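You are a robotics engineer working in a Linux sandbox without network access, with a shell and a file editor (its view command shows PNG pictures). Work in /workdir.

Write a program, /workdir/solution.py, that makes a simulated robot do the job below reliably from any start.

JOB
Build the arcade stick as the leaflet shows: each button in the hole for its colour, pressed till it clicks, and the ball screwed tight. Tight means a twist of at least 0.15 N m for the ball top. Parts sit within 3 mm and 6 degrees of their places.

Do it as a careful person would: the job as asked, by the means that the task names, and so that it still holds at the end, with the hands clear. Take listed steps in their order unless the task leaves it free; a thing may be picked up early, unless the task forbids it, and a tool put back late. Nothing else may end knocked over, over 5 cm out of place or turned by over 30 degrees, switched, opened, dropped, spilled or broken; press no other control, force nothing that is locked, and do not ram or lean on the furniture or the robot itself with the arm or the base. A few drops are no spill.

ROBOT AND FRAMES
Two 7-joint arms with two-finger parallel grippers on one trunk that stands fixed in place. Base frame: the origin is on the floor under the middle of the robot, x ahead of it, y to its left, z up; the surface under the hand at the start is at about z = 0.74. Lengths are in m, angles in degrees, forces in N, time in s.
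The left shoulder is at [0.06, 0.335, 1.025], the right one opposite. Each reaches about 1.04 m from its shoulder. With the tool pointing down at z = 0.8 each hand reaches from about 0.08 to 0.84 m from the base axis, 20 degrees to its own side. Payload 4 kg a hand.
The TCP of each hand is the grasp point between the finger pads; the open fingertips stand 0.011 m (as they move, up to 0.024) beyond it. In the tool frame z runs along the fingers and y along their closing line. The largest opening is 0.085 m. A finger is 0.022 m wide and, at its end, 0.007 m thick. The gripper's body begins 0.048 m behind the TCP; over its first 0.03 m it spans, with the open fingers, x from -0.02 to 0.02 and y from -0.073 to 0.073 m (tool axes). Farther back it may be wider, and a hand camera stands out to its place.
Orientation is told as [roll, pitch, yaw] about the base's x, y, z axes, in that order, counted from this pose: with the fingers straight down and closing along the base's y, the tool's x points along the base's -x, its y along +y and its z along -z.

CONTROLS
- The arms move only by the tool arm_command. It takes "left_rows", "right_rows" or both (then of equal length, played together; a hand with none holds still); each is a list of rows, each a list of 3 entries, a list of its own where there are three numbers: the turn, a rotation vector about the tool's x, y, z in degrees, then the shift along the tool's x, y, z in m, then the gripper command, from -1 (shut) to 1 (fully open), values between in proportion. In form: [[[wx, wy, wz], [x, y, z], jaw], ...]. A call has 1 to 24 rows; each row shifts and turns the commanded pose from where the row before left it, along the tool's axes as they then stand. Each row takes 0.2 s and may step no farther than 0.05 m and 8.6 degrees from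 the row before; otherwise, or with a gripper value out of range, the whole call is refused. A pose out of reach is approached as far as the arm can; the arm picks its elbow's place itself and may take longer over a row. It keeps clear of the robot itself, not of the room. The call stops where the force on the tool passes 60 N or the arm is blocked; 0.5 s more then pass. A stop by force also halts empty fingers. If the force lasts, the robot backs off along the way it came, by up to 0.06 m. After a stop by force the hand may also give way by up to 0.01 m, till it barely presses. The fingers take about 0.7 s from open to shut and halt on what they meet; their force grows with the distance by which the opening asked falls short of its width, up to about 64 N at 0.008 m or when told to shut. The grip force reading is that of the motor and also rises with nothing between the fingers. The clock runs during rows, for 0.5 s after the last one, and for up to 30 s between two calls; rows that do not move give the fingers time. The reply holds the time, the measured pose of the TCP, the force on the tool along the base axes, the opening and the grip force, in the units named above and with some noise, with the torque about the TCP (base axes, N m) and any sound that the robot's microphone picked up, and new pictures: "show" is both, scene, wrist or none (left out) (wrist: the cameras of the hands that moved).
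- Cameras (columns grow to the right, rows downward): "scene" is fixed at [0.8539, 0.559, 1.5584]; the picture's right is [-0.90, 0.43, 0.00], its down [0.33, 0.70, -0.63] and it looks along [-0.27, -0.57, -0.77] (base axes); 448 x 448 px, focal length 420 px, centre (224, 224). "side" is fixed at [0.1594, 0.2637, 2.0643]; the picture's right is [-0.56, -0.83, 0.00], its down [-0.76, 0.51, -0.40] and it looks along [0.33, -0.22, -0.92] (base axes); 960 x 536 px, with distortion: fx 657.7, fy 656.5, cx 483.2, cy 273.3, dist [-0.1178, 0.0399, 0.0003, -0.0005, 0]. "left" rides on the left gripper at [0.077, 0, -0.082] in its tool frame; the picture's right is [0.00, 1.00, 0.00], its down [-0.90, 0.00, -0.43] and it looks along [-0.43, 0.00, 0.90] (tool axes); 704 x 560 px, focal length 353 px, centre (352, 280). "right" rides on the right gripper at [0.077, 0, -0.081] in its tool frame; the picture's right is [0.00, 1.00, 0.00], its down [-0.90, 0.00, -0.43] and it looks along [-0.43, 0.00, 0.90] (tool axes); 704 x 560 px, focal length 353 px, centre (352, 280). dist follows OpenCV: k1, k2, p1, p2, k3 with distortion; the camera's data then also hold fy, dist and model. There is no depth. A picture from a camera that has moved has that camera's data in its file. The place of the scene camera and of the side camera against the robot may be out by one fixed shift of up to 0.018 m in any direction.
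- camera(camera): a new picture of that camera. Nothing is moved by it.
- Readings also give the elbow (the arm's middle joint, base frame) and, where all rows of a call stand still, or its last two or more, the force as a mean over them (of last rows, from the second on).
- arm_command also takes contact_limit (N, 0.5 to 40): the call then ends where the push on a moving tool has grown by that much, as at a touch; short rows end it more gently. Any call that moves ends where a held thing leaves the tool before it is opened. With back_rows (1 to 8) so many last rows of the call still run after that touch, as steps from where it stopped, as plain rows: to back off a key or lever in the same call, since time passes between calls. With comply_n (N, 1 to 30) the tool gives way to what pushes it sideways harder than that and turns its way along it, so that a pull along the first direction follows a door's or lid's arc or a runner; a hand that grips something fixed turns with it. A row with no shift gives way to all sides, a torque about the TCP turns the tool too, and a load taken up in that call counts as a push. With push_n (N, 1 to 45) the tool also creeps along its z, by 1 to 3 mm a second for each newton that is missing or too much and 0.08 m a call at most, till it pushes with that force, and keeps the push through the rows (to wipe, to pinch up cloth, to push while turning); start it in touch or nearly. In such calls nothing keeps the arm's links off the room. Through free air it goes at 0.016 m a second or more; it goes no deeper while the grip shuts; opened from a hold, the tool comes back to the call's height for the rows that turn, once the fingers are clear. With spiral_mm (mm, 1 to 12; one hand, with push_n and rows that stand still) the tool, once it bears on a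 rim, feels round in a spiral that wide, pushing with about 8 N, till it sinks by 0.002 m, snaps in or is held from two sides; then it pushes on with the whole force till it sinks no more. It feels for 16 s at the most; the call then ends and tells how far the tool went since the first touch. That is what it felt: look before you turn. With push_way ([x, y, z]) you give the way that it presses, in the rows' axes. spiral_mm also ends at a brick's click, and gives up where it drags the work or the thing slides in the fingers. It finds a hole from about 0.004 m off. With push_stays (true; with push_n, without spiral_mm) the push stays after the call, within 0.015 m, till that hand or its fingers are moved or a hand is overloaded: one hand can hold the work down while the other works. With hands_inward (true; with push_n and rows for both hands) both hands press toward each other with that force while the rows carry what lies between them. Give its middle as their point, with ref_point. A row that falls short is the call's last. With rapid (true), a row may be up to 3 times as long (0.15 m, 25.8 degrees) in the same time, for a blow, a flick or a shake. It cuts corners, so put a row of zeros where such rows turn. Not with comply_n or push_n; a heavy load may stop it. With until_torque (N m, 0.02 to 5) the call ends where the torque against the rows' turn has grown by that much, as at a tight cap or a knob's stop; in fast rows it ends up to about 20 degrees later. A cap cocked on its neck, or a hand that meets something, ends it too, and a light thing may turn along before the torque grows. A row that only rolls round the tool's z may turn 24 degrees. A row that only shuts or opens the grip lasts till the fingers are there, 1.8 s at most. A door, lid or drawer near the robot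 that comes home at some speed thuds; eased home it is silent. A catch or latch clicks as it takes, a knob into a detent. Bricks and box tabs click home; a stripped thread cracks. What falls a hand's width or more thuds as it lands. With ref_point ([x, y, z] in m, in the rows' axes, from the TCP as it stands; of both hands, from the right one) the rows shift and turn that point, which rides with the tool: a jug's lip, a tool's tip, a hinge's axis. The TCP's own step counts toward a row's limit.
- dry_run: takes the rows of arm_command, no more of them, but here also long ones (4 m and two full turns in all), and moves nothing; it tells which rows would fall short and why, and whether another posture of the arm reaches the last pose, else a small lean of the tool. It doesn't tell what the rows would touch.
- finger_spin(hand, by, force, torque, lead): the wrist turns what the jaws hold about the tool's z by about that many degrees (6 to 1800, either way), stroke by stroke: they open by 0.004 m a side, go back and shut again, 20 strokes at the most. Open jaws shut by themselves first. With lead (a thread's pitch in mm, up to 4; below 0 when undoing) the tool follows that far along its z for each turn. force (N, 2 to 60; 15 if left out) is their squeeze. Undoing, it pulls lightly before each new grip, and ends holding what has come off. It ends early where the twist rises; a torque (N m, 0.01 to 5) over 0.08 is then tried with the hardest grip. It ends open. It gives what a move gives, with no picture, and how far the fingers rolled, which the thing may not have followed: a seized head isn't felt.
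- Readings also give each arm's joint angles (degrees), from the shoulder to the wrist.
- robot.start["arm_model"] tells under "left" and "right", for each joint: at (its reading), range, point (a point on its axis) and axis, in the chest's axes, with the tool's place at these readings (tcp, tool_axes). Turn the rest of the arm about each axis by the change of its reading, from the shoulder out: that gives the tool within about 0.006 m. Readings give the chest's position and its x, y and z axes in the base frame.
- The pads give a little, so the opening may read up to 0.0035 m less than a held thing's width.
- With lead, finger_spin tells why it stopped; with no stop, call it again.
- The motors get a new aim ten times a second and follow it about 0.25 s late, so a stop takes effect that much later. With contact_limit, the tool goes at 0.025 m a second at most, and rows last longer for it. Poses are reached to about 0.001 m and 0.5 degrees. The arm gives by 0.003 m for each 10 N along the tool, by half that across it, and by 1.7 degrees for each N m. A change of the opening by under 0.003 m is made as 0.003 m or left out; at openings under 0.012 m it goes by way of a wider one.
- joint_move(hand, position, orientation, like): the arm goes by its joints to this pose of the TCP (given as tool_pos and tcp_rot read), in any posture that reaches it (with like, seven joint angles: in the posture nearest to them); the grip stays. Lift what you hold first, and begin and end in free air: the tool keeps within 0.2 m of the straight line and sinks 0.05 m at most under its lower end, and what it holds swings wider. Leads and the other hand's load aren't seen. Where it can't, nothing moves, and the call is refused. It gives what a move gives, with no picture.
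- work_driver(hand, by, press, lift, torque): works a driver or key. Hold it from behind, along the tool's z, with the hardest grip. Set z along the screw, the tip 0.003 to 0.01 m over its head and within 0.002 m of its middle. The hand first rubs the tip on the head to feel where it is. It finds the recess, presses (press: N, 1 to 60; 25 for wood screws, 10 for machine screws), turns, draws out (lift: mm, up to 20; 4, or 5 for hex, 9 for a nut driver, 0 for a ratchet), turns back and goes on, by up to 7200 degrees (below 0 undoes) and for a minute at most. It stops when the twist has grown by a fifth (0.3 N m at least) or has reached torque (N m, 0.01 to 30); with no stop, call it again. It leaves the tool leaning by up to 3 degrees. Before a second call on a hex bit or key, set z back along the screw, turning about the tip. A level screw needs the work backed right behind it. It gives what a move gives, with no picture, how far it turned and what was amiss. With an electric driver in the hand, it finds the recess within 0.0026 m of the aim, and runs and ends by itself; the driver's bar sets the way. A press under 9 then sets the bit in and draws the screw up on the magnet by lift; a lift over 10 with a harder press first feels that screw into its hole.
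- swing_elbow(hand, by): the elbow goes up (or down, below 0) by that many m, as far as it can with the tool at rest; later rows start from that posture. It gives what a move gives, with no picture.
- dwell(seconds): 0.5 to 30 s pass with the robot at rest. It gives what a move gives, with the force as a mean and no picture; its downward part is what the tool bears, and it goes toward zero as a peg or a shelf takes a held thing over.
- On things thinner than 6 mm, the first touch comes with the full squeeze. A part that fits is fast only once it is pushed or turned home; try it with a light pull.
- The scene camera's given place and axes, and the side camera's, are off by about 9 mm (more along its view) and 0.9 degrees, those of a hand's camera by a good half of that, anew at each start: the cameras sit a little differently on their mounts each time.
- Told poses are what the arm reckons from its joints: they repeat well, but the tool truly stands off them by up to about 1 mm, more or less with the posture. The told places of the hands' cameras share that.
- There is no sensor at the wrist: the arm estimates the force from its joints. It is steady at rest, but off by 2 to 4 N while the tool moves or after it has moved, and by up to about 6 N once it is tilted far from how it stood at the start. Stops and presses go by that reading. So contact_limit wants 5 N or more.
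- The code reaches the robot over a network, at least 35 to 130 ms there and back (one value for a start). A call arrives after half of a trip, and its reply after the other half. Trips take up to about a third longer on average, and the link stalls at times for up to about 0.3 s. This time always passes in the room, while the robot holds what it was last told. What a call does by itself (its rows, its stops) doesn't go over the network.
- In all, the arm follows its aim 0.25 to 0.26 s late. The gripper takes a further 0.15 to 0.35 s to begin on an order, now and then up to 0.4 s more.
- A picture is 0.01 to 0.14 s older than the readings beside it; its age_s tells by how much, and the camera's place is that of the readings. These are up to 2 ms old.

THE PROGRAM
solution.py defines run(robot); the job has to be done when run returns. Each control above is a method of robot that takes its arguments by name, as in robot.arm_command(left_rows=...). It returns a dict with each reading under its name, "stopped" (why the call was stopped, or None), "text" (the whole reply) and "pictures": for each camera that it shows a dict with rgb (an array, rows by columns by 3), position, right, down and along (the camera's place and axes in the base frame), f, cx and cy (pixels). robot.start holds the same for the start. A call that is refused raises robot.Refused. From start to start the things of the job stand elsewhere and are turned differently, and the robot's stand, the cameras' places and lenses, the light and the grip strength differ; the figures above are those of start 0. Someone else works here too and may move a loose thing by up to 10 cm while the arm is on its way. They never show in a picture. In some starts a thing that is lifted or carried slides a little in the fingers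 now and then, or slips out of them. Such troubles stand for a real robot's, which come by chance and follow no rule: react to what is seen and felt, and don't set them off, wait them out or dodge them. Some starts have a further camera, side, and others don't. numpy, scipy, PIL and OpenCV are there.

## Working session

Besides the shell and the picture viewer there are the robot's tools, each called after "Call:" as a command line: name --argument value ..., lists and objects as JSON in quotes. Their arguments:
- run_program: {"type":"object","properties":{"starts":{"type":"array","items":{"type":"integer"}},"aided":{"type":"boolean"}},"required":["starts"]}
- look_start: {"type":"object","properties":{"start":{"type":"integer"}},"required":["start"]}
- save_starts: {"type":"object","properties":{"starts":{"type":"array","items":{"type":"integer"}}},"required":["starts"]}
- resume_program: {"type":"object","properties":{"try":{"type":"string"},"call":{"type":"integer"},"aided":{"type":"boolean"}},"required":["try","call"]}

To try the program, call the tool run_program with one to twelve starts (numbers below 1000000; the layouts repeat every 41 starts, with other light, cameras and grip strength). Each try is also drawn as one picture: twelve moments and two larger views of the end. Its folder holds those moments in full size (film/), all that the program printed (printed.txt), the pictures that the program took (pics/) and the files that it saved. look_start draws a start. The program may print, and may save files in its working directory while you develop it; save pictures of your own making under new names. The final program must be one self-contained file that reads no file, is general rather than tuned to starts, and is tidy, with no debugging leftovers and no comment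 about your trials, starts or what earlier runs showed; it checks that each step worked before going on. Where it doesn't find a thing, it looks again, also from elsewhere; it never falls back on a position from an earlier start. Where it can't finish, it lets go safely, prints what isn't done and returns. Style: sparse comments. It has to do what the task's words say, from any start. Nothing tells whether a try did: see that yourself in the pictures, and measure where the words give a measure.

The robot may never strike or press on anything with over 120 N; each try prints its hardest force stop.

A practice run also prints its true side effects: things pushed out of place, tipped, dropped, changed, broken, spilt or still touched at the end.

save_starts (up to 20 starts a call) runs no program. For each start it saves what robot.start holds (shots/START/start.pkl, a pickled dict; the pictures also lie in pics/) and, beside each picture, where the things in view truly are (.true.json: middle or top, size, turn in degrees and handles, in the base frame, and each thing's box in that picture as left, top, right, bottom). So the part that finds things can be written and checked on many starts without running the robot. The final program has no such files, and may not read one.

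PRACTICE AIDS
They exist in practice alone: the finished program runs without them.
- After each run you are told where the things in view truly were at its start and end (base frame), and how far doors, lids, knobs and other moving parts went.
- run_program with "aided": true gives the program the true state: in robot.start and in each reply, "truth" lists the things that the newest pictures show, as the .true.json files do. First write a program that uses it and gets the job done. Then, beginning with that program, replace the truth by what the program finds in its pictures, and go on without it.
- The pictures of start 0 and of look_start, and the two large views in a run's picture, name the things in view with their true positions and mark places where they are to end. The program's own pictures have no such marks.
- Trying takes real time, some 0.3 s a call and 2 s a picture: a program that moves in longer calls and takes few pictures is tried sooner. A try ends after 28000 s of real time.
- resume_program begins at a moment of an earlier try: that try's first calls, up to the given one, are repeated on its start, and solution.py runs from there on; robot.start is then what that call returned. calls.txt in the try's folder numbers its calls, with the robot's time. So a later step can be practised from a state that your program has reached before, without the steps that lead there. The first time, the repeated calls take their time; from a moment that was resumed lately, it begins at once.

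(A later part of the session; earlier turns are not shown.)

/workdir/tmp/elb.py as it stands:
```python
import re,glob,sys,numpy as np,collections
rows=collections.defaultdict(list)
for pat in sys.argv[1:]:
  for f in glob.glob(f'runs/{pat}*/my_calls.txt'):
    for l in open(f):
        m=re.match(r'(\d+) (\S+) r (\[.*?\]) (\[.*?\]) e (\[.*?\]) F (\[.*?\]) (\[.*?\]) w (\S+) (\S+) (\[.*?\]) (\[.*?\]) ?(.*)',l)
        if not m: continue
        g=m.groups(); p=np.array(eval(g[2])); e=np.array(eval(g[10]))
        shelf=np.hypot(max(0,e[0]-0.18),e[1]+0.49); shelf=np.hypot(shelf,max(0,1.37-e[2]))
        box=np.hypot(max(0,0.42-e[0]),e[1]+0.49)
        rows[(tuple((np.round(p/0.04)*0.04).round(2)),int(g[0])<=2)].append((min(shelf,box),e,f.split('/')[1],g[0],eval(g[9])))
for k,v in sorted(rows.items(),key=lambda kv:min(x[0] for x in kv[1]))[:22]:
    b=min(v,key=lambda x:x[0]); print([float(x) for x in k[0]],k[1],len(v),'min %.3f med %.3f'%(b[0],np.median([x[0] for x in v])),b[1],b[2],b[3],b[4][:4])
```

Call:
run_program --starts '[20012,20014,20035,20030,20020,20025,20019,20010,1026,1062,1051,1097]'

```text
start 20012: the program ran to its end; ended at 835 s after 654 calls; force stops 0; side effects: none; picture: runs/040_start20012/film.png
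truly, at the start (base frame, m): arcade stick middle [0.637, 0.116, 0.785], turned -98.0 degrees; shaft sleeve middle [0.664, 0.458, 0.757], turned 87.0 degrees; dust washer middle [0.661, 0.398, 0.757], turned 87.0 degrees; arcade button middle [0.655, -0.265, 0.758], turned 64.0 degrees; arcade button middle [0.55, -0.125, 0.758], turned 90.0 degrees; arcade button middle [0.68, -0.125, 0.758], turned 90.0 degrees; arcade button middle [0.566, -0.195, 0.758], turned -80.0 degrees; arcade button middle [0.585, -0.275, 0.758], turned 93.0 degrees; arcade button middle [0.615, -0.19, 0.758], turned 90.0 degrees; arcade button middle [0.615, -0.125, 0.758], turned 90.0 degrees; arcade button middle [0.68, -0.19, 0.758], turned 90.0 degrees; small arcade button middle [0.584, 0.464, 0.758], turned 87.0 degrees; small arcade button middle [0.668, 0.342, 0.758], turned 96.0 degrees; ball top middle [0.583, 0.407, 0.76], turned 61.0 degrees; bottom letter boxes door middle [0.547, -0.506, 1.07], turned to 0.0 degrees (shut 0.0, open 105.0); network plug middle [0.566, -0.338, 0.746], turned 90.0 degrees
truly, at the end (base frame, m): arcade stick middle [0.637, 0.116, 0.785], turned -98.0 degrees; shaft sleeve middle [0.637, 0.204, 0.808], turned 66.0 degrees; dust washer middle [0.637, 0.204, 0.796], turned 79.0 degrees; arcade button middle [0.608, 0.058, 0.791], turned 17.0 degrees; arcade button middle [0.651, 0.085, 0.791], turned 54.0 degrees; arcade button middle [0.646, 0.049, 0.791], turned 30.0 degrees; arcade button middle [0.635, 0.014, 0.791], turned -145.0 degrees; arcade button middle [0.603, 0.128, 0.791], turned 173.0 degrees; arcade button middle [0.613, 0.094, 0.791], turned 137.0 degrees; arcade button middle [0.641, 0.119, 0.791], turned 107.0 degrees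; arcade button middle [0.597, 0.023, 0.791], turned 37.0 degrees; small arcade button middle [0.726, 0.223, 0.791], turned 53.0 degrees; small arcade button middle [0.721, 0.183, 0.791], turned 84.0 degrees; ball top middle [0.637, 0.205, 0.838], turned 4.0 degrees; bottom letter boxes door middle [0.547, -0.506, 1.07], turned to 0.0 degrees (shut 0.0, open 105.0); network plug middle [0.566, -0.338, 0.746], turned 90.0 degrees
truly, parts that move: bottom letter boxes door turns from 0 (shut) to 105 (open) degrees: 0 at the start, 0 to 0 on the way, 0 at the end
The blue button in hole 1: it is no longer where it was.

start 20014: the program ran to its end; ended at 847 s after 658 calls; force stops 0; side effects: none; picture: runs/040_start20014/film.png
truly, at the start (base frame, m): arcade stick middle [0.58, 0.115, 0.785], turned -93.0 degrees; shaft sleeve middle [0.642, 0.454, 0.757], turned 88.0 degrees; dust washer middle [0.64, 0.394, 0.757], turned 88.0 degrees; arcade button middle [0.684, -0.237, 0.758], turned -2.0 degrees; arcade button middle [0.618, -0.264, 0.758], turned 54.0 degrees; arcade button middle [0.565, -0.137, 0.758], turned 169.0 degrees; arcade button middle [0.55, -0.19, 0.758], turned 90.0 degrees; arcade button middle [0.55, -0.255, 0.758], turned 90.0 degrees; arcade button middle [0.615, -0.19, 0.758], turned 90.0 degrees; arcade button middle [0.615, -0.125, 0.758], turned 90.0 degrees; arcade button middle [0.68, -0.19, 0.758], turned 90.0 degrees; small arcade button middle [0.562, 0.46, 0.758], turned 88.0 degrees; small arcade button middle [0.655, 0.336, 0.758], turned 5.0 degrees; ball top middle [0.578, 0.341, 0.76], turned 88.0 degrees; lever parts tray middle [0.6, 0.401, 0.75], turned -92.0 degrees; bottom letter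 boxes door middle [0.547, -0.506, 1.07], turned to 0.0 degrees (shut 0.0, open 105.0)
truly, at the end (base frame, m): arcade stick middle [0.58, 0.115, 0.785], turned -93.0 degrees; shaft sleeve middle [0.572, 0.204, 0.808], turned 69.0 degrees; dust washer middle [0.572, 0.203, 0.796], turned 69.0 degrees; arcade button middle [0.556, 0.056, 0.791], turned -13.0 degrees; arcade button middle [0.596, 0.086, 0.791], turned 26.0 degrees; arcade button middle [0.545, 0.125, 0.791], turned -128.0 degrees; arcade button middle [0.557, 0.092, 0.791], turned 78.0 degrees; arcade button middle [0.594, 0.05, 0.791], turned 41.0 degrees; arcade button middle [0.587, 0.014, 0.791], turned 29.0 degrees; arcade button middle [0.584, 0.119, 0.791], turned 105.0 degrees; arcade button middle [0.548, 0.02, 0.791], turned 44.0 degrees; small arcade button middle [0.659, 0.23, 0.791], turned 64.0 degrees; small arcade button middle [0.657, 0.19, 0.791], turned -8.0 degrees; ball top middle [0.572, 0.204, 0.838], turned 40.0 degrees; bottom letter boxes door middle [0.547, -0.506, 1.07], turned to 0.0 degrees (shut 0.0, open 105.0); network plug middle [0.566, -0.338, 0.746], turned 90.0 degrees
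truly, parts that move: bottom letter boxes door turns from 0 (shut) to 105 (open) degrees: 0 at the start, 0 to 0 on the way, 0 at the end
The blue button in hole 1: it is no longer where it was.

start 20035: the program ran to its end; ended at 822 s after 650 calls; force stops 0; side effects: none; picture: runs/040_start20035/film.png
truly, at the start (base frame, m): arcade stick middle [0.608, 0.109, 0.785], turned 178.0 degrees; shaft sleeve middle [0.645, 0.455, 0.757], turned 90.0 degrees; dust washer middle [0.645, 0.395, 0.757], turned 90.0 degrees; arcade button middle [0.692, -0.264, 0.758], turned 41.0 degrees; arcade button middle [0.561, -0.109, 0.758], turned 63.0 degrees; arcade button middle [0.68, -0.125, 0.758], turned 90.0 degrees; arcade button middle [0.55, -0.19, 0.758], turned 90.0 degrees; arcade button middle [0.55, -0.255, 0.758], turned 90.0 degrees; arcade button middle [0.629, -0.256, 0.758], turned -161.0 degrees; arcade button middle [0.633, -0.109, 0.758], turned -88.0 degrees; arcade button middle [0.68, -0.19, 0.758], turned 90.0 degrees; small arcade button middle [0.565, 0.458, 0.758], turned 90.0 degrees; small arcade button middle [0.565, 0.402, 0.758], turned 90.0 degrees; ball top middle [0.658, 0.321, 0.76], turned -50.0 degrees; bottom letter boxes door middle [0.547, -0.506, 1.07], turned to 0.0 degrees (shut 0.0, open 105.0); button tray middle [0.615, -0.19, 0.744], turned -90.0 degrees
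truly, at the end (base frame, m): arcade stick middle [0.608, 0.109, 0.785], turned 178.0 degrees; shaft sleeve middle [0.697, 0.119, 0.808], turned 69.0 degrees; dust washer middle [0.697, 0.119, 0.796], turned 66.0 degrees; arcade button middle [0.612, 0.105, 0.791], turned 73.0 degrees; arcade button middle [0.512, 0.139, 0.791], turned 57.0 degrees; arcade button middle [0.617, 0.144, 0.791], turned 112.0 degrees; arcade button middle [0.507, 0.1, 0.791], turned 118.0 degrees; arcade button middle [0.543, 0.093, 0.791], turned 123.0 degrees; arcade button middle [0.584, 0.131, 0.791], turned -156.0 degrees; arcade button middle [0.548, 0.132, 0.791], turned -95.0 degrees; arcade button middle [0.579, 0.092, 0.791], turned 118.0 degrees; small arcade button middle [0.724, 0.032, 0.791], turned 53.0 degrees; small arcade button middle [0.684, 0.033, 0.791], turned 56.0 degrees; ball top middle [0.697, 0.119, 0.838], turned -98.0 degrees; bottom letter boxes door middle [0.547, -0.506, 1.07], turned to 0.0 degrees (shut 0.0, open 105.0); network plug middle [0.566, -0.338, 0.746], turned 90.0 degrees
truly, parts that move: bottom letter boxes door turns from 0 (shut) to 105 (open) degrees: 0 at the start, 0 to 0 on the way, 0 at the end
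The red button in hole 4: it is no longer where it was.

start 20030: the program ran to its end; ended at 823 s after 656 calls; force stops 0; side effects: none; picture: runs/040_start20030/film.png
truly, at the start (base frame, m): arcade stick middle [0.652, 0.121, 0.785], turned -8.0 degrees; shaft sleeve middle [0.67, 0.459, 0.757], turned 94.0 degrees; dust washer middle [0.674, 0.399, 0.757], turned 94.0 degrees; arcade button middle [0.665, -0.255, 0.758], turned 90.0 degrees; arcade button middle [0.6, -0.125, 0.758], turned 90.0 degrees; arcade button middle [0.736, -0.141, 0.758], turned 175.0 degrees; arcade button middle [0.725, -0.264, 0.758], turned -18.0 degrees; arcade button middle [0.6, -0.255, 0.758], turned 90.0 degrees; arcade button middle [0.601, -0.204, 0.758], turned -90.0 degrees; arcade button middle [0.665, -0.125, 0.758], turned 90.0 degrees; arcade button middle [0.748, -0.199, 0.758], turned -41.0 degrees; small arcade button middle [0.59, 0.456, 0.758], turned 94.0 degrees; small arcade button middle [0.691, 0.337, 0.758], turned 133.0 degrees; ball top middle [0.628, 0.317, 0.76], turned 58.0 degrees; bottom letter boxes door middle [0.597, -0.506, 1.07], turned to 0.0 degrees (shut 0.0, open 105.0); network plug middle [0.616, -0.338, 0.746], turned 90.0 degrees
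truly, at the end (base frame, m): arcade stick middle [0.652, 0.121, 0.785], turned -8.0 degrees; shaft sleeve middle [0.564, 0.121, 0.808], turned 68.0 degrees; dust washer middle [0.564, 0.121, 0.796], turned 70.0 degrees; arcade button middle [0.649, 0.125, 0.791], turned 118.0 degrees; arcade button middle [0.684, 0.134, 0.791], turned 106.0 degrees; arcade button middle [0.719, 0.129, 0.791], turned -174.0 degrees; arcade button middle [0.754, 0.118, 0.791], turned 8.0 degrees; arcade button middle [0.639, 0.087, 0.791], turned 110.0 degrees; arcade button middle [0.674, 0.096, 0.791], turned -72.0 degrees; arcade button middle [0.71, 0.091, 0.791], turned 108.0 degrees; arcade button middle [0.745, 0.08, 0.791], turned -18.0 degrees; small arcade button middle [0.546, 0.211, 0.791], turned 67.0 degrees; small arcade button middle [0.586, 0.205, 0.791], turned 118.0 degrees; ball top middle [0.564, 0.122, 0.838], turned 7.0 degrees; bottom letter boxes door middle [0.597, -0.506, 1.07], turned to 0.0 degrees (shut 0.0, open 105.0); network plug middle [0.616, -0.338, 0.746], turned 90.0 degrees
truly, parts that move: bottom letter boxes door turns from 0 (shut) to 105 (open) degrees: 0 at the start, 0 to 0 on the way, 0 at the end

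start 20020: the program ran to its end; ended at 837 s after 657 calls; force stops 0; side effects: none; picture: runs/040_start20020/film.png
truly, at the start (base frame, m): arcade stick middle [0.763, 0.122, 0.785], turned -95.0 degrees; shaft sleeve middle [0.745, 0.455, 0.757], turned 90.0 degrees; dust washer middle [0.745, 0.395, 0.757], turned 90.0 degrees; arcade button middle [0.715, -0.255, 0.758], turned 90.0 degrees; arcade button middle [0.668, -0.127, 0.758], turned 88.0 degrees; arcade button middle [0.767, -0.246, 0.758], turned -36.0 degrees; arcade button middle [0.65, -0.19, 0.758], turned 90.0 degrees; arcade button middle [0.65, -0.255, 0.758], turned 90.0 degrees; arcade button middle [0.715, -0.19, 0.758], turned 90.0 degrees; arcade button middle [0.715, -0.125, 0.758], turned 90.0 degrees; arcade button middle [0.802, -0.134, 0.758], turned -20.0 degrees; small arcade button middle [0.665, 0.458, 0.758], turned 90.0 degrees; small arcade button middle [0.665, 0.402, 0.758], turned 90.0 degrees; ball top middle [0.663, 0.319, 0.76], turned -31.0 degrees; bottom letter boxes door middle [0.647, -0.506, 1.07], turned to 0.0 degrees (shut 0.0, open 105.0); lever parts tray middle [0.705, 0.4, 0.75], turned -90.0 degrees
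truly, at the end (base frame, m): arcade stick middle [0.763, 0.122, 0.785], turned -95.0 degrees; shaft sleeve middle [0.759, 0.211, 0.808], turned 78.0 degrees; dust washer middle [0.759, 0.211, 0.796], turned 82.0 degrees; arcade button middle [0.767, 0.126, 0.791], turned 113.0 degrees; arcade button middle [0.778, 0.092, 0.791], turned 77.0 degrees; arcade button middle [0.729, 0.133, 0.791], turned -11.0 degrees; arcade button middle [0.766, 0.02, 0.791], turned 104.0 degrees; arcade button middle [0.775, 0.056, 0.791], turned 109.0 degrees; arcade button middle [0.74, 0.099, 0.791], turned 80.0 degrees; arcade button middle [0.737, 0.063, 0.791], turned 103.0 degrees; arcade button middle [0.727, 0.028, 0.791], turned -6.0 degrees; small arcade button middle [0.847, 0.233, 0.791], turned 74.0 degrees; small arcade button middle [0.843, 0.193, 0.791], turned 71.0 degrees; ball top middle [0.758, 0.211, 0.838], turned -96.0 degrees; bottom letter boxes door middle [0.647, -0.506, 1.07], turned to 0.0 degrees (shut 0.0, open 105.0); network plug middle [0.666, -0.382, 0.746], turned 90.0 degrees
truly, parts that move: bottom letter boxes door turns from 0 (shut) to 105 (open) degrees: 0 at the start, 0 to 0 on the way, 0 at the end

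start 20025: the program ran to its end; ended at 843 s after 665 calls; force stops 0; side effects: none; picture: runs/040_start20025/film.png
truly, at the start (base frame, m): arcade stick middle [0.655, 0.105, 0.785], turned 25.0 degrees; shaft sleeve middle [0.754, 0.459, 0.757], turned 89.0 degrees; dust washer middle [0.753, 0.399, 0.757], turned 89.0 degrees; arcade button middle [0.733, -0.252, 0.758], turned -71.0 degrees; arcade button middle [0.702, -0.102, 0.758], turned 143.0 degrees; arcade button middle [0.803, -0.11, 0.758], turned -170.0 degrees; arcade button middle [0.65, -0.19, 0.758], turned 90.0 degrees; arcade button middle [0.66, -0.247, 0.758], turned 123.0 degrees; arcade button middle [0.794, -0.274, 0.758], turned 152.0 degrees; arcade button middle [0.727, -0.165, 0.758], turned -72.0 degrees; arcade button middle [0.797, -0.172, 0.758], turned -49.0 degrees; small arcade button middle [0.674, 0.463, 0.758], turned 89.0 degrees; small arcade button middle [0.673, 0.407, 0.758], turned 89.0 degrees; ball top middle [0.678, 0.353, 0.76], turned -161.0 degrees; bottom letter boxes door middle [0.647, -0.506, 1.07], turned to 0.0 degrees (shut 0.0, open 105.0)
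truly, at the end (base frame, m): arcade stick middle [0.655, 0.105, 0.785], turned 25.0 degrees; shaft sleeve middle [0.581, 0.056, 0.808], turned 60.0 degrees; dust washer middle [0.58, 0.055, 0.796], turned 57.0 degrees; arcade button middle [0.65, 0.107, 0.791], turned -44.0 degrees; arcade button middle [0.673, 0.133, 0.791], turned 162.0 degrees; arcade button middle [0.706, 0.149, 0.791], turned -148.0 degrees; arcade button middle [0.687, 0.096, 0.791], turned 113.0 degrees; arcade button middle [0.663, 0.07, 0.791], turned 112.0 degrees; arcade button middle [0.741, 0.159, 0.791], turned -175.0 degrees; arcade button middle [0.719, 0.112, 0.791], turned -73.0 degrees; arcade button middle [0.754, 0.122, 0.791], turned -50.0 degrees; small arcade button middle [0.517, 0.121, 0.791], turned 52.0 degrees; small arcade button middle [0.553, 0.138, 0.791], turned 61.0 degrees; ball top middle [0.581, 0.056, 0.838], turned 143.0 degrees; bottom letter boxes door middle [0.647, -0.506, 1.07], turned to 0.0 degrees (shut 0.0, open 105.0); network plug middle [0.666, -0.338, 0.746], turned 90.0 degrees
truly, parts that move: bottom letter boxes door turns from 0 (shut) to 105 (open) degrees: 0 at the start, 0 to 0 on the way, 0 at the end

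start 20019: the program ran to its end; ended at 978 s after 736 calls; force stops 0; side effects: none; picture: runs/040_start20019/film.png
truly, at the start (base frame, m): arcade stick middle [0.718, 0.061, 0.785], turned 99.0 degrees; shaft sleeve middle [0.695, 0.405, 0.757], turned 90.0 degrees; dust washer middle [0.695, 0.345, 0.757], turned 90.0 degrees; arcade button middle [0.659, -0.314, 0.758], turned 180.0 degrees; arcade button middle [0.603, -0.155, 0.758], turned 26.0 degrees; arcade button middle [0.719, -0.232, 0.758], turned 165.0 degrees; arcade button middle [0.608, -0.223, 0.758], turned -51.0 degrees; arcade button middle [0.6, -0.305, 0.758], turned 90.0 degrees; arcade button middle [0.665, -0.24, 0.758], turned 90.0 degrees; arcade button middle [0.665, -0.175, 0.758], turned 90.0 degrees; arcade button middle [0.721, -0.308, 0.758], turned 52.0 degrees; small arcade button middle [0.615, 0.408, 0.758], turned 90.0 degrees; small arcade button middle [0.615, 0.352, 0.758], turned 90.0 degrees; ball top middle [0.7, 0.282, 0.76], turned -123.0 degrees; bottom letter boxes door middle [0.597, -0.556, 1.07], turned to 0.0 degrees (shut 0.0, open 105.0); lever parts tray middle [0.655, 0.35, 0.75], turned -90.0 degrees
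truly, at the end (base frame, m): arcade stick middle [0.714, 0.062, 0.785], turned 98.0 degrees; shaft sleeve middle [0.737, -0.023, 0.808], turned 59.0 degrees; dust washer middle [0.737, -0.023, 0.796], turned 63.0 degrees; arcade button middle [0.71, 0.058, 0.791], turned -153.0 degrees; arcade button middle [0.727, 0.162, 0.791], turned 36.0 degrees; arcade button middle [0.749, 0.059, 0.791], turned 179.0 degrees; arcade button middle [0.688, 0.161, 0.791], turned -27.0 degrees; arcade button middle [0.687, 0.124, 0.791], turned 81.0 degrees; arcade button middle [0.731, 0.09, 0.791], turned 101.0 degrees; arcade button middle [0.726, 0.126, 0.791], turned 81.0 degrees; arcade button middle [0.692, 0.089, 0.791], turned 61.0 degrees; small arcade button middle [0.656, -0.065, 0.791], turned 54.0 degrees; small arcade button middle [0.651, -0.025, 0.791], turned 54.0 degrees; ball top middle [0.737, -0.023, 0.838], turned 173.0 degrees; bottom letter boxes door middle [0.597, -0.556, 1.07], turned to 0.0 degrees (shut 0.0, open 105.0); network plug middle [0.616, -0.388, 0.746], turned 90.0 degrees
truly, parts that move: bottom letter boxes door turns from 0 (shut) to 105 (open) degrees: 0 at the start, 0 to 0 on the way, 0 at the end
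The red ball top: the case is not where it was.

start 20010: the program ran to its end; ended at 836 s after 657 calls; force stops 0; side effects: none; picture: runs/040_start20010/film.png
truly, at the start (base frame, m): arcade stick middle [0.747, -0.005, 0.785], turned -90.0 degrees; shaft sleeve middle [0.745, 0.355, 0.757], turned 90.0 degrees; dust washer middle [0.745, 0.295, 0.757], turned 90.0 degrees; arcade button middle [0.776, -0.354, 0.758], turned 38.0 degrees; arcade button middle [0.65, -0.225, 0.758], turned 90.0 degrees; arcade button middle [0.77, -0.206, 0.758], turned -166.0 degrees; arcade button middle [0.65, -0.29, 0.758], turned 90.0 degrees; arcade button middle [0.65, -0.355, 0.758], turned 90.0 degrees; arcade button middle [0.715, -0.29, 0.758], turned 90.0 degrees; arcade button middle [0.707, -0.215, 0.758], turned 11.0 degrees; arcade button middle [0.793, -0.269, 0.758], turned 108.0 degrees; small arcade button middle [0.665, 0.358, 0.758], turned 90.0 degrees; small arcade button middle [0.696, 0.29, 0.758], turned -167.0 degrees; ball top middle [0.661, 0.216, 0.761], turned 111.0 degrees; button tray middle [0.715, -0.29, 0.744], turned -90.0 degrees; network plug middle [0.666, -0.438, 0.746], turned 90.0 degrees
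truly, at the end (base frame, m): arcade stick middle [0.747, -0.005, 0.785], turned -90.0 degrees; shaft sleeve middle [0.736, 0.083, 0.808], turned 46.0 degrees; dust washer middle [0.736, 0.083, 0.796], turned 71.0 degrees; arcade button middle [0.726, -0.066, 0.791], turned 13.0 degrees; arcade button middle [0.765, -0.034, 0.791], turned 82.0 degrees; arcade button middle [0.712, 0.003, 0.791], turned -147.0 degrees; arcade button middle [0.759, -0.106, 0.791], turned 48.0 degrees; arcade button middle [0.765, -0.07, 0.791], turned 75.0 degrees; arcade button middle [0.726, -0.03, 0.791], turned 91.0 degrees; arcade button middle [0.751, -0.001, 0.791], turned 27.0 degrees; arcade button middle [0.72, -0.102, 0.791], turned 71.0 degrees; small arcade button middle [0.821, 0.113, 0.791], turned 69.0 degrees; small arcade button middle [0.821, 0.073, 0.791], turned 176.0 degrees; ball top middle [0.735, 0.083, 0.838], turned 72.0 degrees; bottom letter boxes door middle [0.647, -0.606, 1.07], turned to 0.0 degrees (shut 0.0, open 105.0); network plug middle [0.666, -0.438, 0.746], turned 90.0 degrees
truly, parts that move: bottom letter boxes door turns from 0 (shut) to 105 (open) degrees: 0 at the start, 0 to 0 on the way, 0 at the end

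start 1026: the program ran to its end; ended at 858 s after 640 calls; force stops 0; side effects: none; picture: runs/040_start1026/film.png
truly, at the start (base frame, m): arcade stick middle [0.564, 0.06, 0.785], turned 174.0 degrees; shaft sleeve middle [0.645, 0.405, 0.757], turned 90.0 degrees; dust washer middle [0.645, 0.345, 0.757], turned 90.0 degrees; arcade button middle [0.684, -0.303, 0.758], turned -158.0 degrees; arcade button middle [0.608, -0.233, 0.758], turned -26.0 degrees; arcade button middle [0.67, -0.188, 0.758], turned -30.0 degrees; arcade button middle [0.55, -0.24, 0.758], turned 90.0 degrees; arcade button middle [0.549, -0.326, 0.758], turned 41.0 degrees; arcade button middle [0.612, -0.305, 0.758], turned -138.0 degrees; arcade button middle [0.615, -0.175, 0.758], turned 90.0 degrees; arcade button middle [0.68, -0.24, 0.758], turned 90.0 degrees; small arcade button middle [0.565, 0.408, 0.758], turned 90.0 degrees; small arcade button middle [0.565, 0.352, 0.758], turned 90.0 degrees; ball top middle [0.663, 0.267, 0.76], turned 126.0 degrees; bottom letter boxes door middle [0.547, -0.556, 1.07], turned to 0.0 degrees (shut 0.0, open 105.0); network plug middle [0.566, -0.388, 0.746], turned 90.0 degrees
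truly, at the end (base frame, m): arcade stick middle [0.564, 0.06, 0.785], turned 174.0 degrees; shaft sleeve middle [0.654, 0.063, 0.808], turned 65.0 degrees; dust washer middle [0.653, 0.064, 0.796], turned 67.0 degrees; arcade button middle [0.506, 0.086, 0.791], turned -147.0 degrees; arcade button middle [0.534, 0.045, 0.791], turned 1.0 degrees; arcade button middle [0.576, 0.094, 0.791], turned -19.0 degrees; arcade button middle [0.542, 0.083, 0.791], turned 90.0 degrees; arcade button middle [0.498, 0.048, 0.791], turned 82.0 degrees; arcade button middle [0.463, 0.057, 0.791], turned -101.0 degrees; arcade button middle [0.568, 0.055, 0.791], turned 111.0 degrees; arcade button middle [0.47, 0.096, 0.791], turned 126.0 degrees; small arcade button middle [0.675, -0.025, 0.791], turned 52.0 degrees; small arcade button middle [0.635, -0.021, 0.791], turned 56.0 degrees; ball top middle [0.653, 0.063, 0.838], turned 85.0 degrees; bottom letter boxes door middle [0.547, -0.556, 1.07], turned to 0.0 degrees (shut 0.0, open 105.0); network plug middle [0.566, -0.388, 0.746], turned 90.0 degrees
truly, parts that move: bottom letter boxes door turns from 0 (shut) to 105 (open) degrees: 0 at the start, 0 to 0 on the way, 0 at the end

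start 1062: the program ran to its end; ended at 862 s after 648 calls; force stops 0; side effects: none; picture: runs/040_start1062/film.png
truly, at the start (base frame, m): arcade stick middle [0.679, 0.059, 0.785], turned -97.0 degrees; shaft sleeve middle [0.691, 0.411, 0.757], turned 92.0 degrees; dust washer middle [0.694, 0.351, 0.757], turned 92.0 degrees; arcade button middle [0.665, -0.305, 0.758], turned 90.0 degrees; arcade button middle [0.6, -0.175, 0.758], turned 90.0 degrees; arcade button middle [0.73, -0.3, 0.758], turned -144.0 degrees; arcade button middle [0.684, -0.192, 0.758], turned 94.0 degrees; arcade button middle [0.6, -0.305, 0.758], turned 90.0 degrees; arcade button middle [0.621, -0.245, 0.758], turned -172.0 degrees; arcade button middle [0.741, -0.192, 0.758], turned 93.0 degrees; arcade button middle [0.73, -0.24, 0.758], turned 90.0 degrees; small arcade button middle [0.611, 0.411, 0.758], turned 92.0 degrees; small arcade button middle [0.62, 0.326, 0.758], turned 44.0 degrees; ball top middle [0.685, 0.276, 0.76], turned -169.0 degrees; bottom letter boxes door middle [0.597, -0.556, 1.07], turned to 0.0 degrees (shut 0.0, open 105.0); network plug middle [0.616, -0.388, 0.746], turned 90.0 degrees
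truly, at the end (base frame, m): arcade stick middle [0.679, 0.059, 0.785], turned -97.0 degrees; shaft sleeve middle [0.678, 0.149, 0.808], turned 74.0 degrees; dust washer middle [0.678, 0.149, 0.796], turned 75.0 degrees; arcade button middle [0.683, 0.063, 0.791], turned 111.0 degrees; arcade button middle [0.693, 0.028, 0.791], turned 65.0 degrees; arcade button middle [0.645, 0.072, 0.791], turned -113.0 degrees; arcade button middle [0.655, 0.037, 0.791], turned 76.0 degrees; arcade button middle [0.689, -0.007, 0.791], turned 55.0 degrees; arcade button middle [0.678, -0.042, 0.791], turned 128.0 degrees; arcade button middle [0.65, 0.002, 0.791], turned 91.0 degrees; arcade button middle [0.64, -0.033, 0.791], turned 39.0 degrees; small arcade button middle [0.767, 0.167, 0.791], turned 67.0 degrees; small arcade button middle [0.762, 0.127, 0.791], turned 30.0 degrees; ball top middle [0.678, 0.148, 0.838], turned 149.0 degrees; bottom letter boxes door middle [0.597, -0.556, 1.07], turned to 0.0 degrees (shut 0.0, open 105.0); network plug middle [0.616, -0.388, 0.746], turned 90.0 degrees
truly, parts that move: bottom letter boxes door turns from 0 (shut) to 105 (open) degrees: 0 at the start, 0 to 0 on the way, 0 at the end

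start 1051: the program ran to its end; ended at 823 s after 654 calls; force stops 0; side effects: none; picture: runs/040_start1051/film.png
truly, at the start (base frame, m): arcade stick middle [0.759, 0.005, 0.785], turned -80.0 degrees; shaft sleeve middle [0.745, 0.355, 0.757], turned 90.0 degrees; dust washer middle [0.745, 0.295, 0.757], turned 90.0 degrees; arcade button middle [0.745, -0.358, 0.758], turned -23.0 degrees; arcade button middle [0.65, -0.225, 0.758], turned 90.0 degrees; arcade button middle [0.801, -0.218, 0.758], turned -58.0 degrees; arcade button middle [0.65, -0.29, 0.758], turned 90.0 degrees; arcade button middle [0.65, -0.355, 0.758], turned 90.0 degrees; arcade button middle [0.715, -0.29, 0.758], turned 90.0 degrees; arcade button middle [0.715, -0.225, 0.758], turned 90.0 degrees; arcade button middle [0.78, -0.29, 0.758], turned 90.0 degrees; small arcade button middle [0.665, 0.358, 0.758], turned 90.0 degrees; small arcade button middle [0.714, 0.229, 0.758], turned 102.0 degrees; ball top middle [0.662, 0.243, 0.76], turned -88.0 degrees; bottom letter boxes door middle [0.647, -0.606, 1.07], turned to 0.0 degrees (shut 0.0, open 105.0); network plug middle [0.666, -0.438, 0.746], turned 90.0 degrees
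truly, at the end (base frame, m): arcade stick middle [0.759, 0.005, 0.785], turned -80.0 degrees; shaft sleeve middle [0.733, 0.089, 0.808], turned 58.0 degrees; dust washer middle [0.734, 0.088, 0.796], turned 73.0 degrees; arcade button middle [0.762, 0.009, 0.791], turned 5.0 degrees; arcade button middle [0.782, -0.021, 0.791], turned 88.0 degrees; arcade button middle [0.788, -0.057, 0.791], turned -75.0 degrees; arcade button middle [0.788, -0.093, 0.791], turned 68.0 degrees; arcade button middle [0.723, 0.007, 0.791], turned 121.0 degrees; arcade button middle [0.743, -0.024, 0.791], turned 100.0 degrees; arcade button middle [0.749, -0.059, 0.791], turned 66.0 degrees; arcade button middle [0.749, -0.096, 0.791], turned 70.0 degrees; small arcade button middle [0.813, 0.133, 0.791], turned 70.0 degrees; small arcade button middle [0.819, 0.094, 0.791], turned 103.0 degrees; ball top middle [0.733, 0.089, 0.838], turned -131.0 degrees; bottom letter boxes door middle [0.647, -0.606, 1.07], turned to 0.0 degrees (shut 0.0, open 105.0); network plug middle [0.666, -0.438, 0.746], turned 90.0 degrees
truly, parts that move: bottom letter boxes door turns from 0 (shut) to 105 (open) degrees: 0 at the start, 0 to 0 on the way, 0 at the end

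start 1097: the program ran to its end; ended at 994 s after 713 calls; force stops 0; side effects: none; picture: runs/040_start1097/film.png
truly, at the start (base frame, m): arcade stick middle [0.593, -0.025, 0.785], turned 168.0 degrees; shaft sleeve middle [0.651, 0.35, 0.757], turned 84.0 degrees; dust washer middle [0.644, 0.29, 0.757], turned 84.0 degrees; arcade button middle [0.615, -0.355, 0.758], turned 90.0 degrees; arcade button middle [0.55, -0.225, 0.758], turned 90.0 degrees; arcade button middle [0.68, -0.225, 0.758], turned 90.0 degrees; arcade button middle [0.6, -0.296, 0.758], turned -16.0 degrees; arcade button middle [0.552, -0.366, 0.758], turned -15.0 degrees; arcade button middle [0.687, -0.375, 0.758], turned -12.0 degrees; arcade button middle [0.626, -0.233, 0.758], turned -38.0 degrees; arcade button middle [0.68, -0.29, 0.758], turned 90.0 degrees; small arcade button middle [0.572, 0.362, 0.758], turned 84.0 degrees; small arcade button middle [0.566, 0.306, 0.758], turned 84.0 degrees; ball top middle [0.624, 0.217, 0.76], turned -41.0 degrees; bottom letter boxes door middle [0.547, -0.606, 1.07], turned to 0.0 degrees (shut 0.0, open 105.0); network plug middle [0.566, -0.438, 0.746], turned 90.0 degrees
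truly, at the end (base frame, m): arcade stick middle [0.592, -0.024, 0.785], turned 168.0 degrees; shaft sleeve middle [0.681, -0.031, 0.808], turned 61.0 degrees; dust washer middle [0.681, -0.03, 0.796], turned 61.0 degrees; arcade button middle [0.537, 0.01, 0.791], turned 101.0 degrees; arcade button middle [0.56, -0.035, 0.791], turned 108.0 degrees; arcade button middle [0.525, -0.028, 0.791], turned 112.0 degrees; arcade button middle [0.491, -0.014, 0.791], turned 17.0 degrees; arcade button middle [0.607, 0.009, 0.791], turned -4.0 degrees; arcade button middle [0.572, 0.002, 0.791], turned -6.0 degrees; arcade button middle [0.595, -0.029, 0.791], turned -16.0 degrees; arcade button middle [0.503, 0.023, 0.791], turned 121.0 degrees; small arcade button middle [0.692, -0.121, 0.791], turned 47.0 degrees; small arcade button middle [0.653, -0.113, 0.791], turned 45.0 degrees; ball top middle [0.681, -0.031, 0.838], turned -88.0 degrees; bottom letter boxes door middle [0.547, -0.606, 1.07], turned to 0.0 degrees (shut 0.0, open 105.0); network plug middle [0.566, -0.438, 0.746], turned 90.0 degrees
truly, parts that move: bottom letter boxes door turns from 0 (shut) to 105 (open) degrees: 0 at the start, 0 to 0 on the way, 0 at the end
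The orange small button in hole 10: it is no longer where it was.
```

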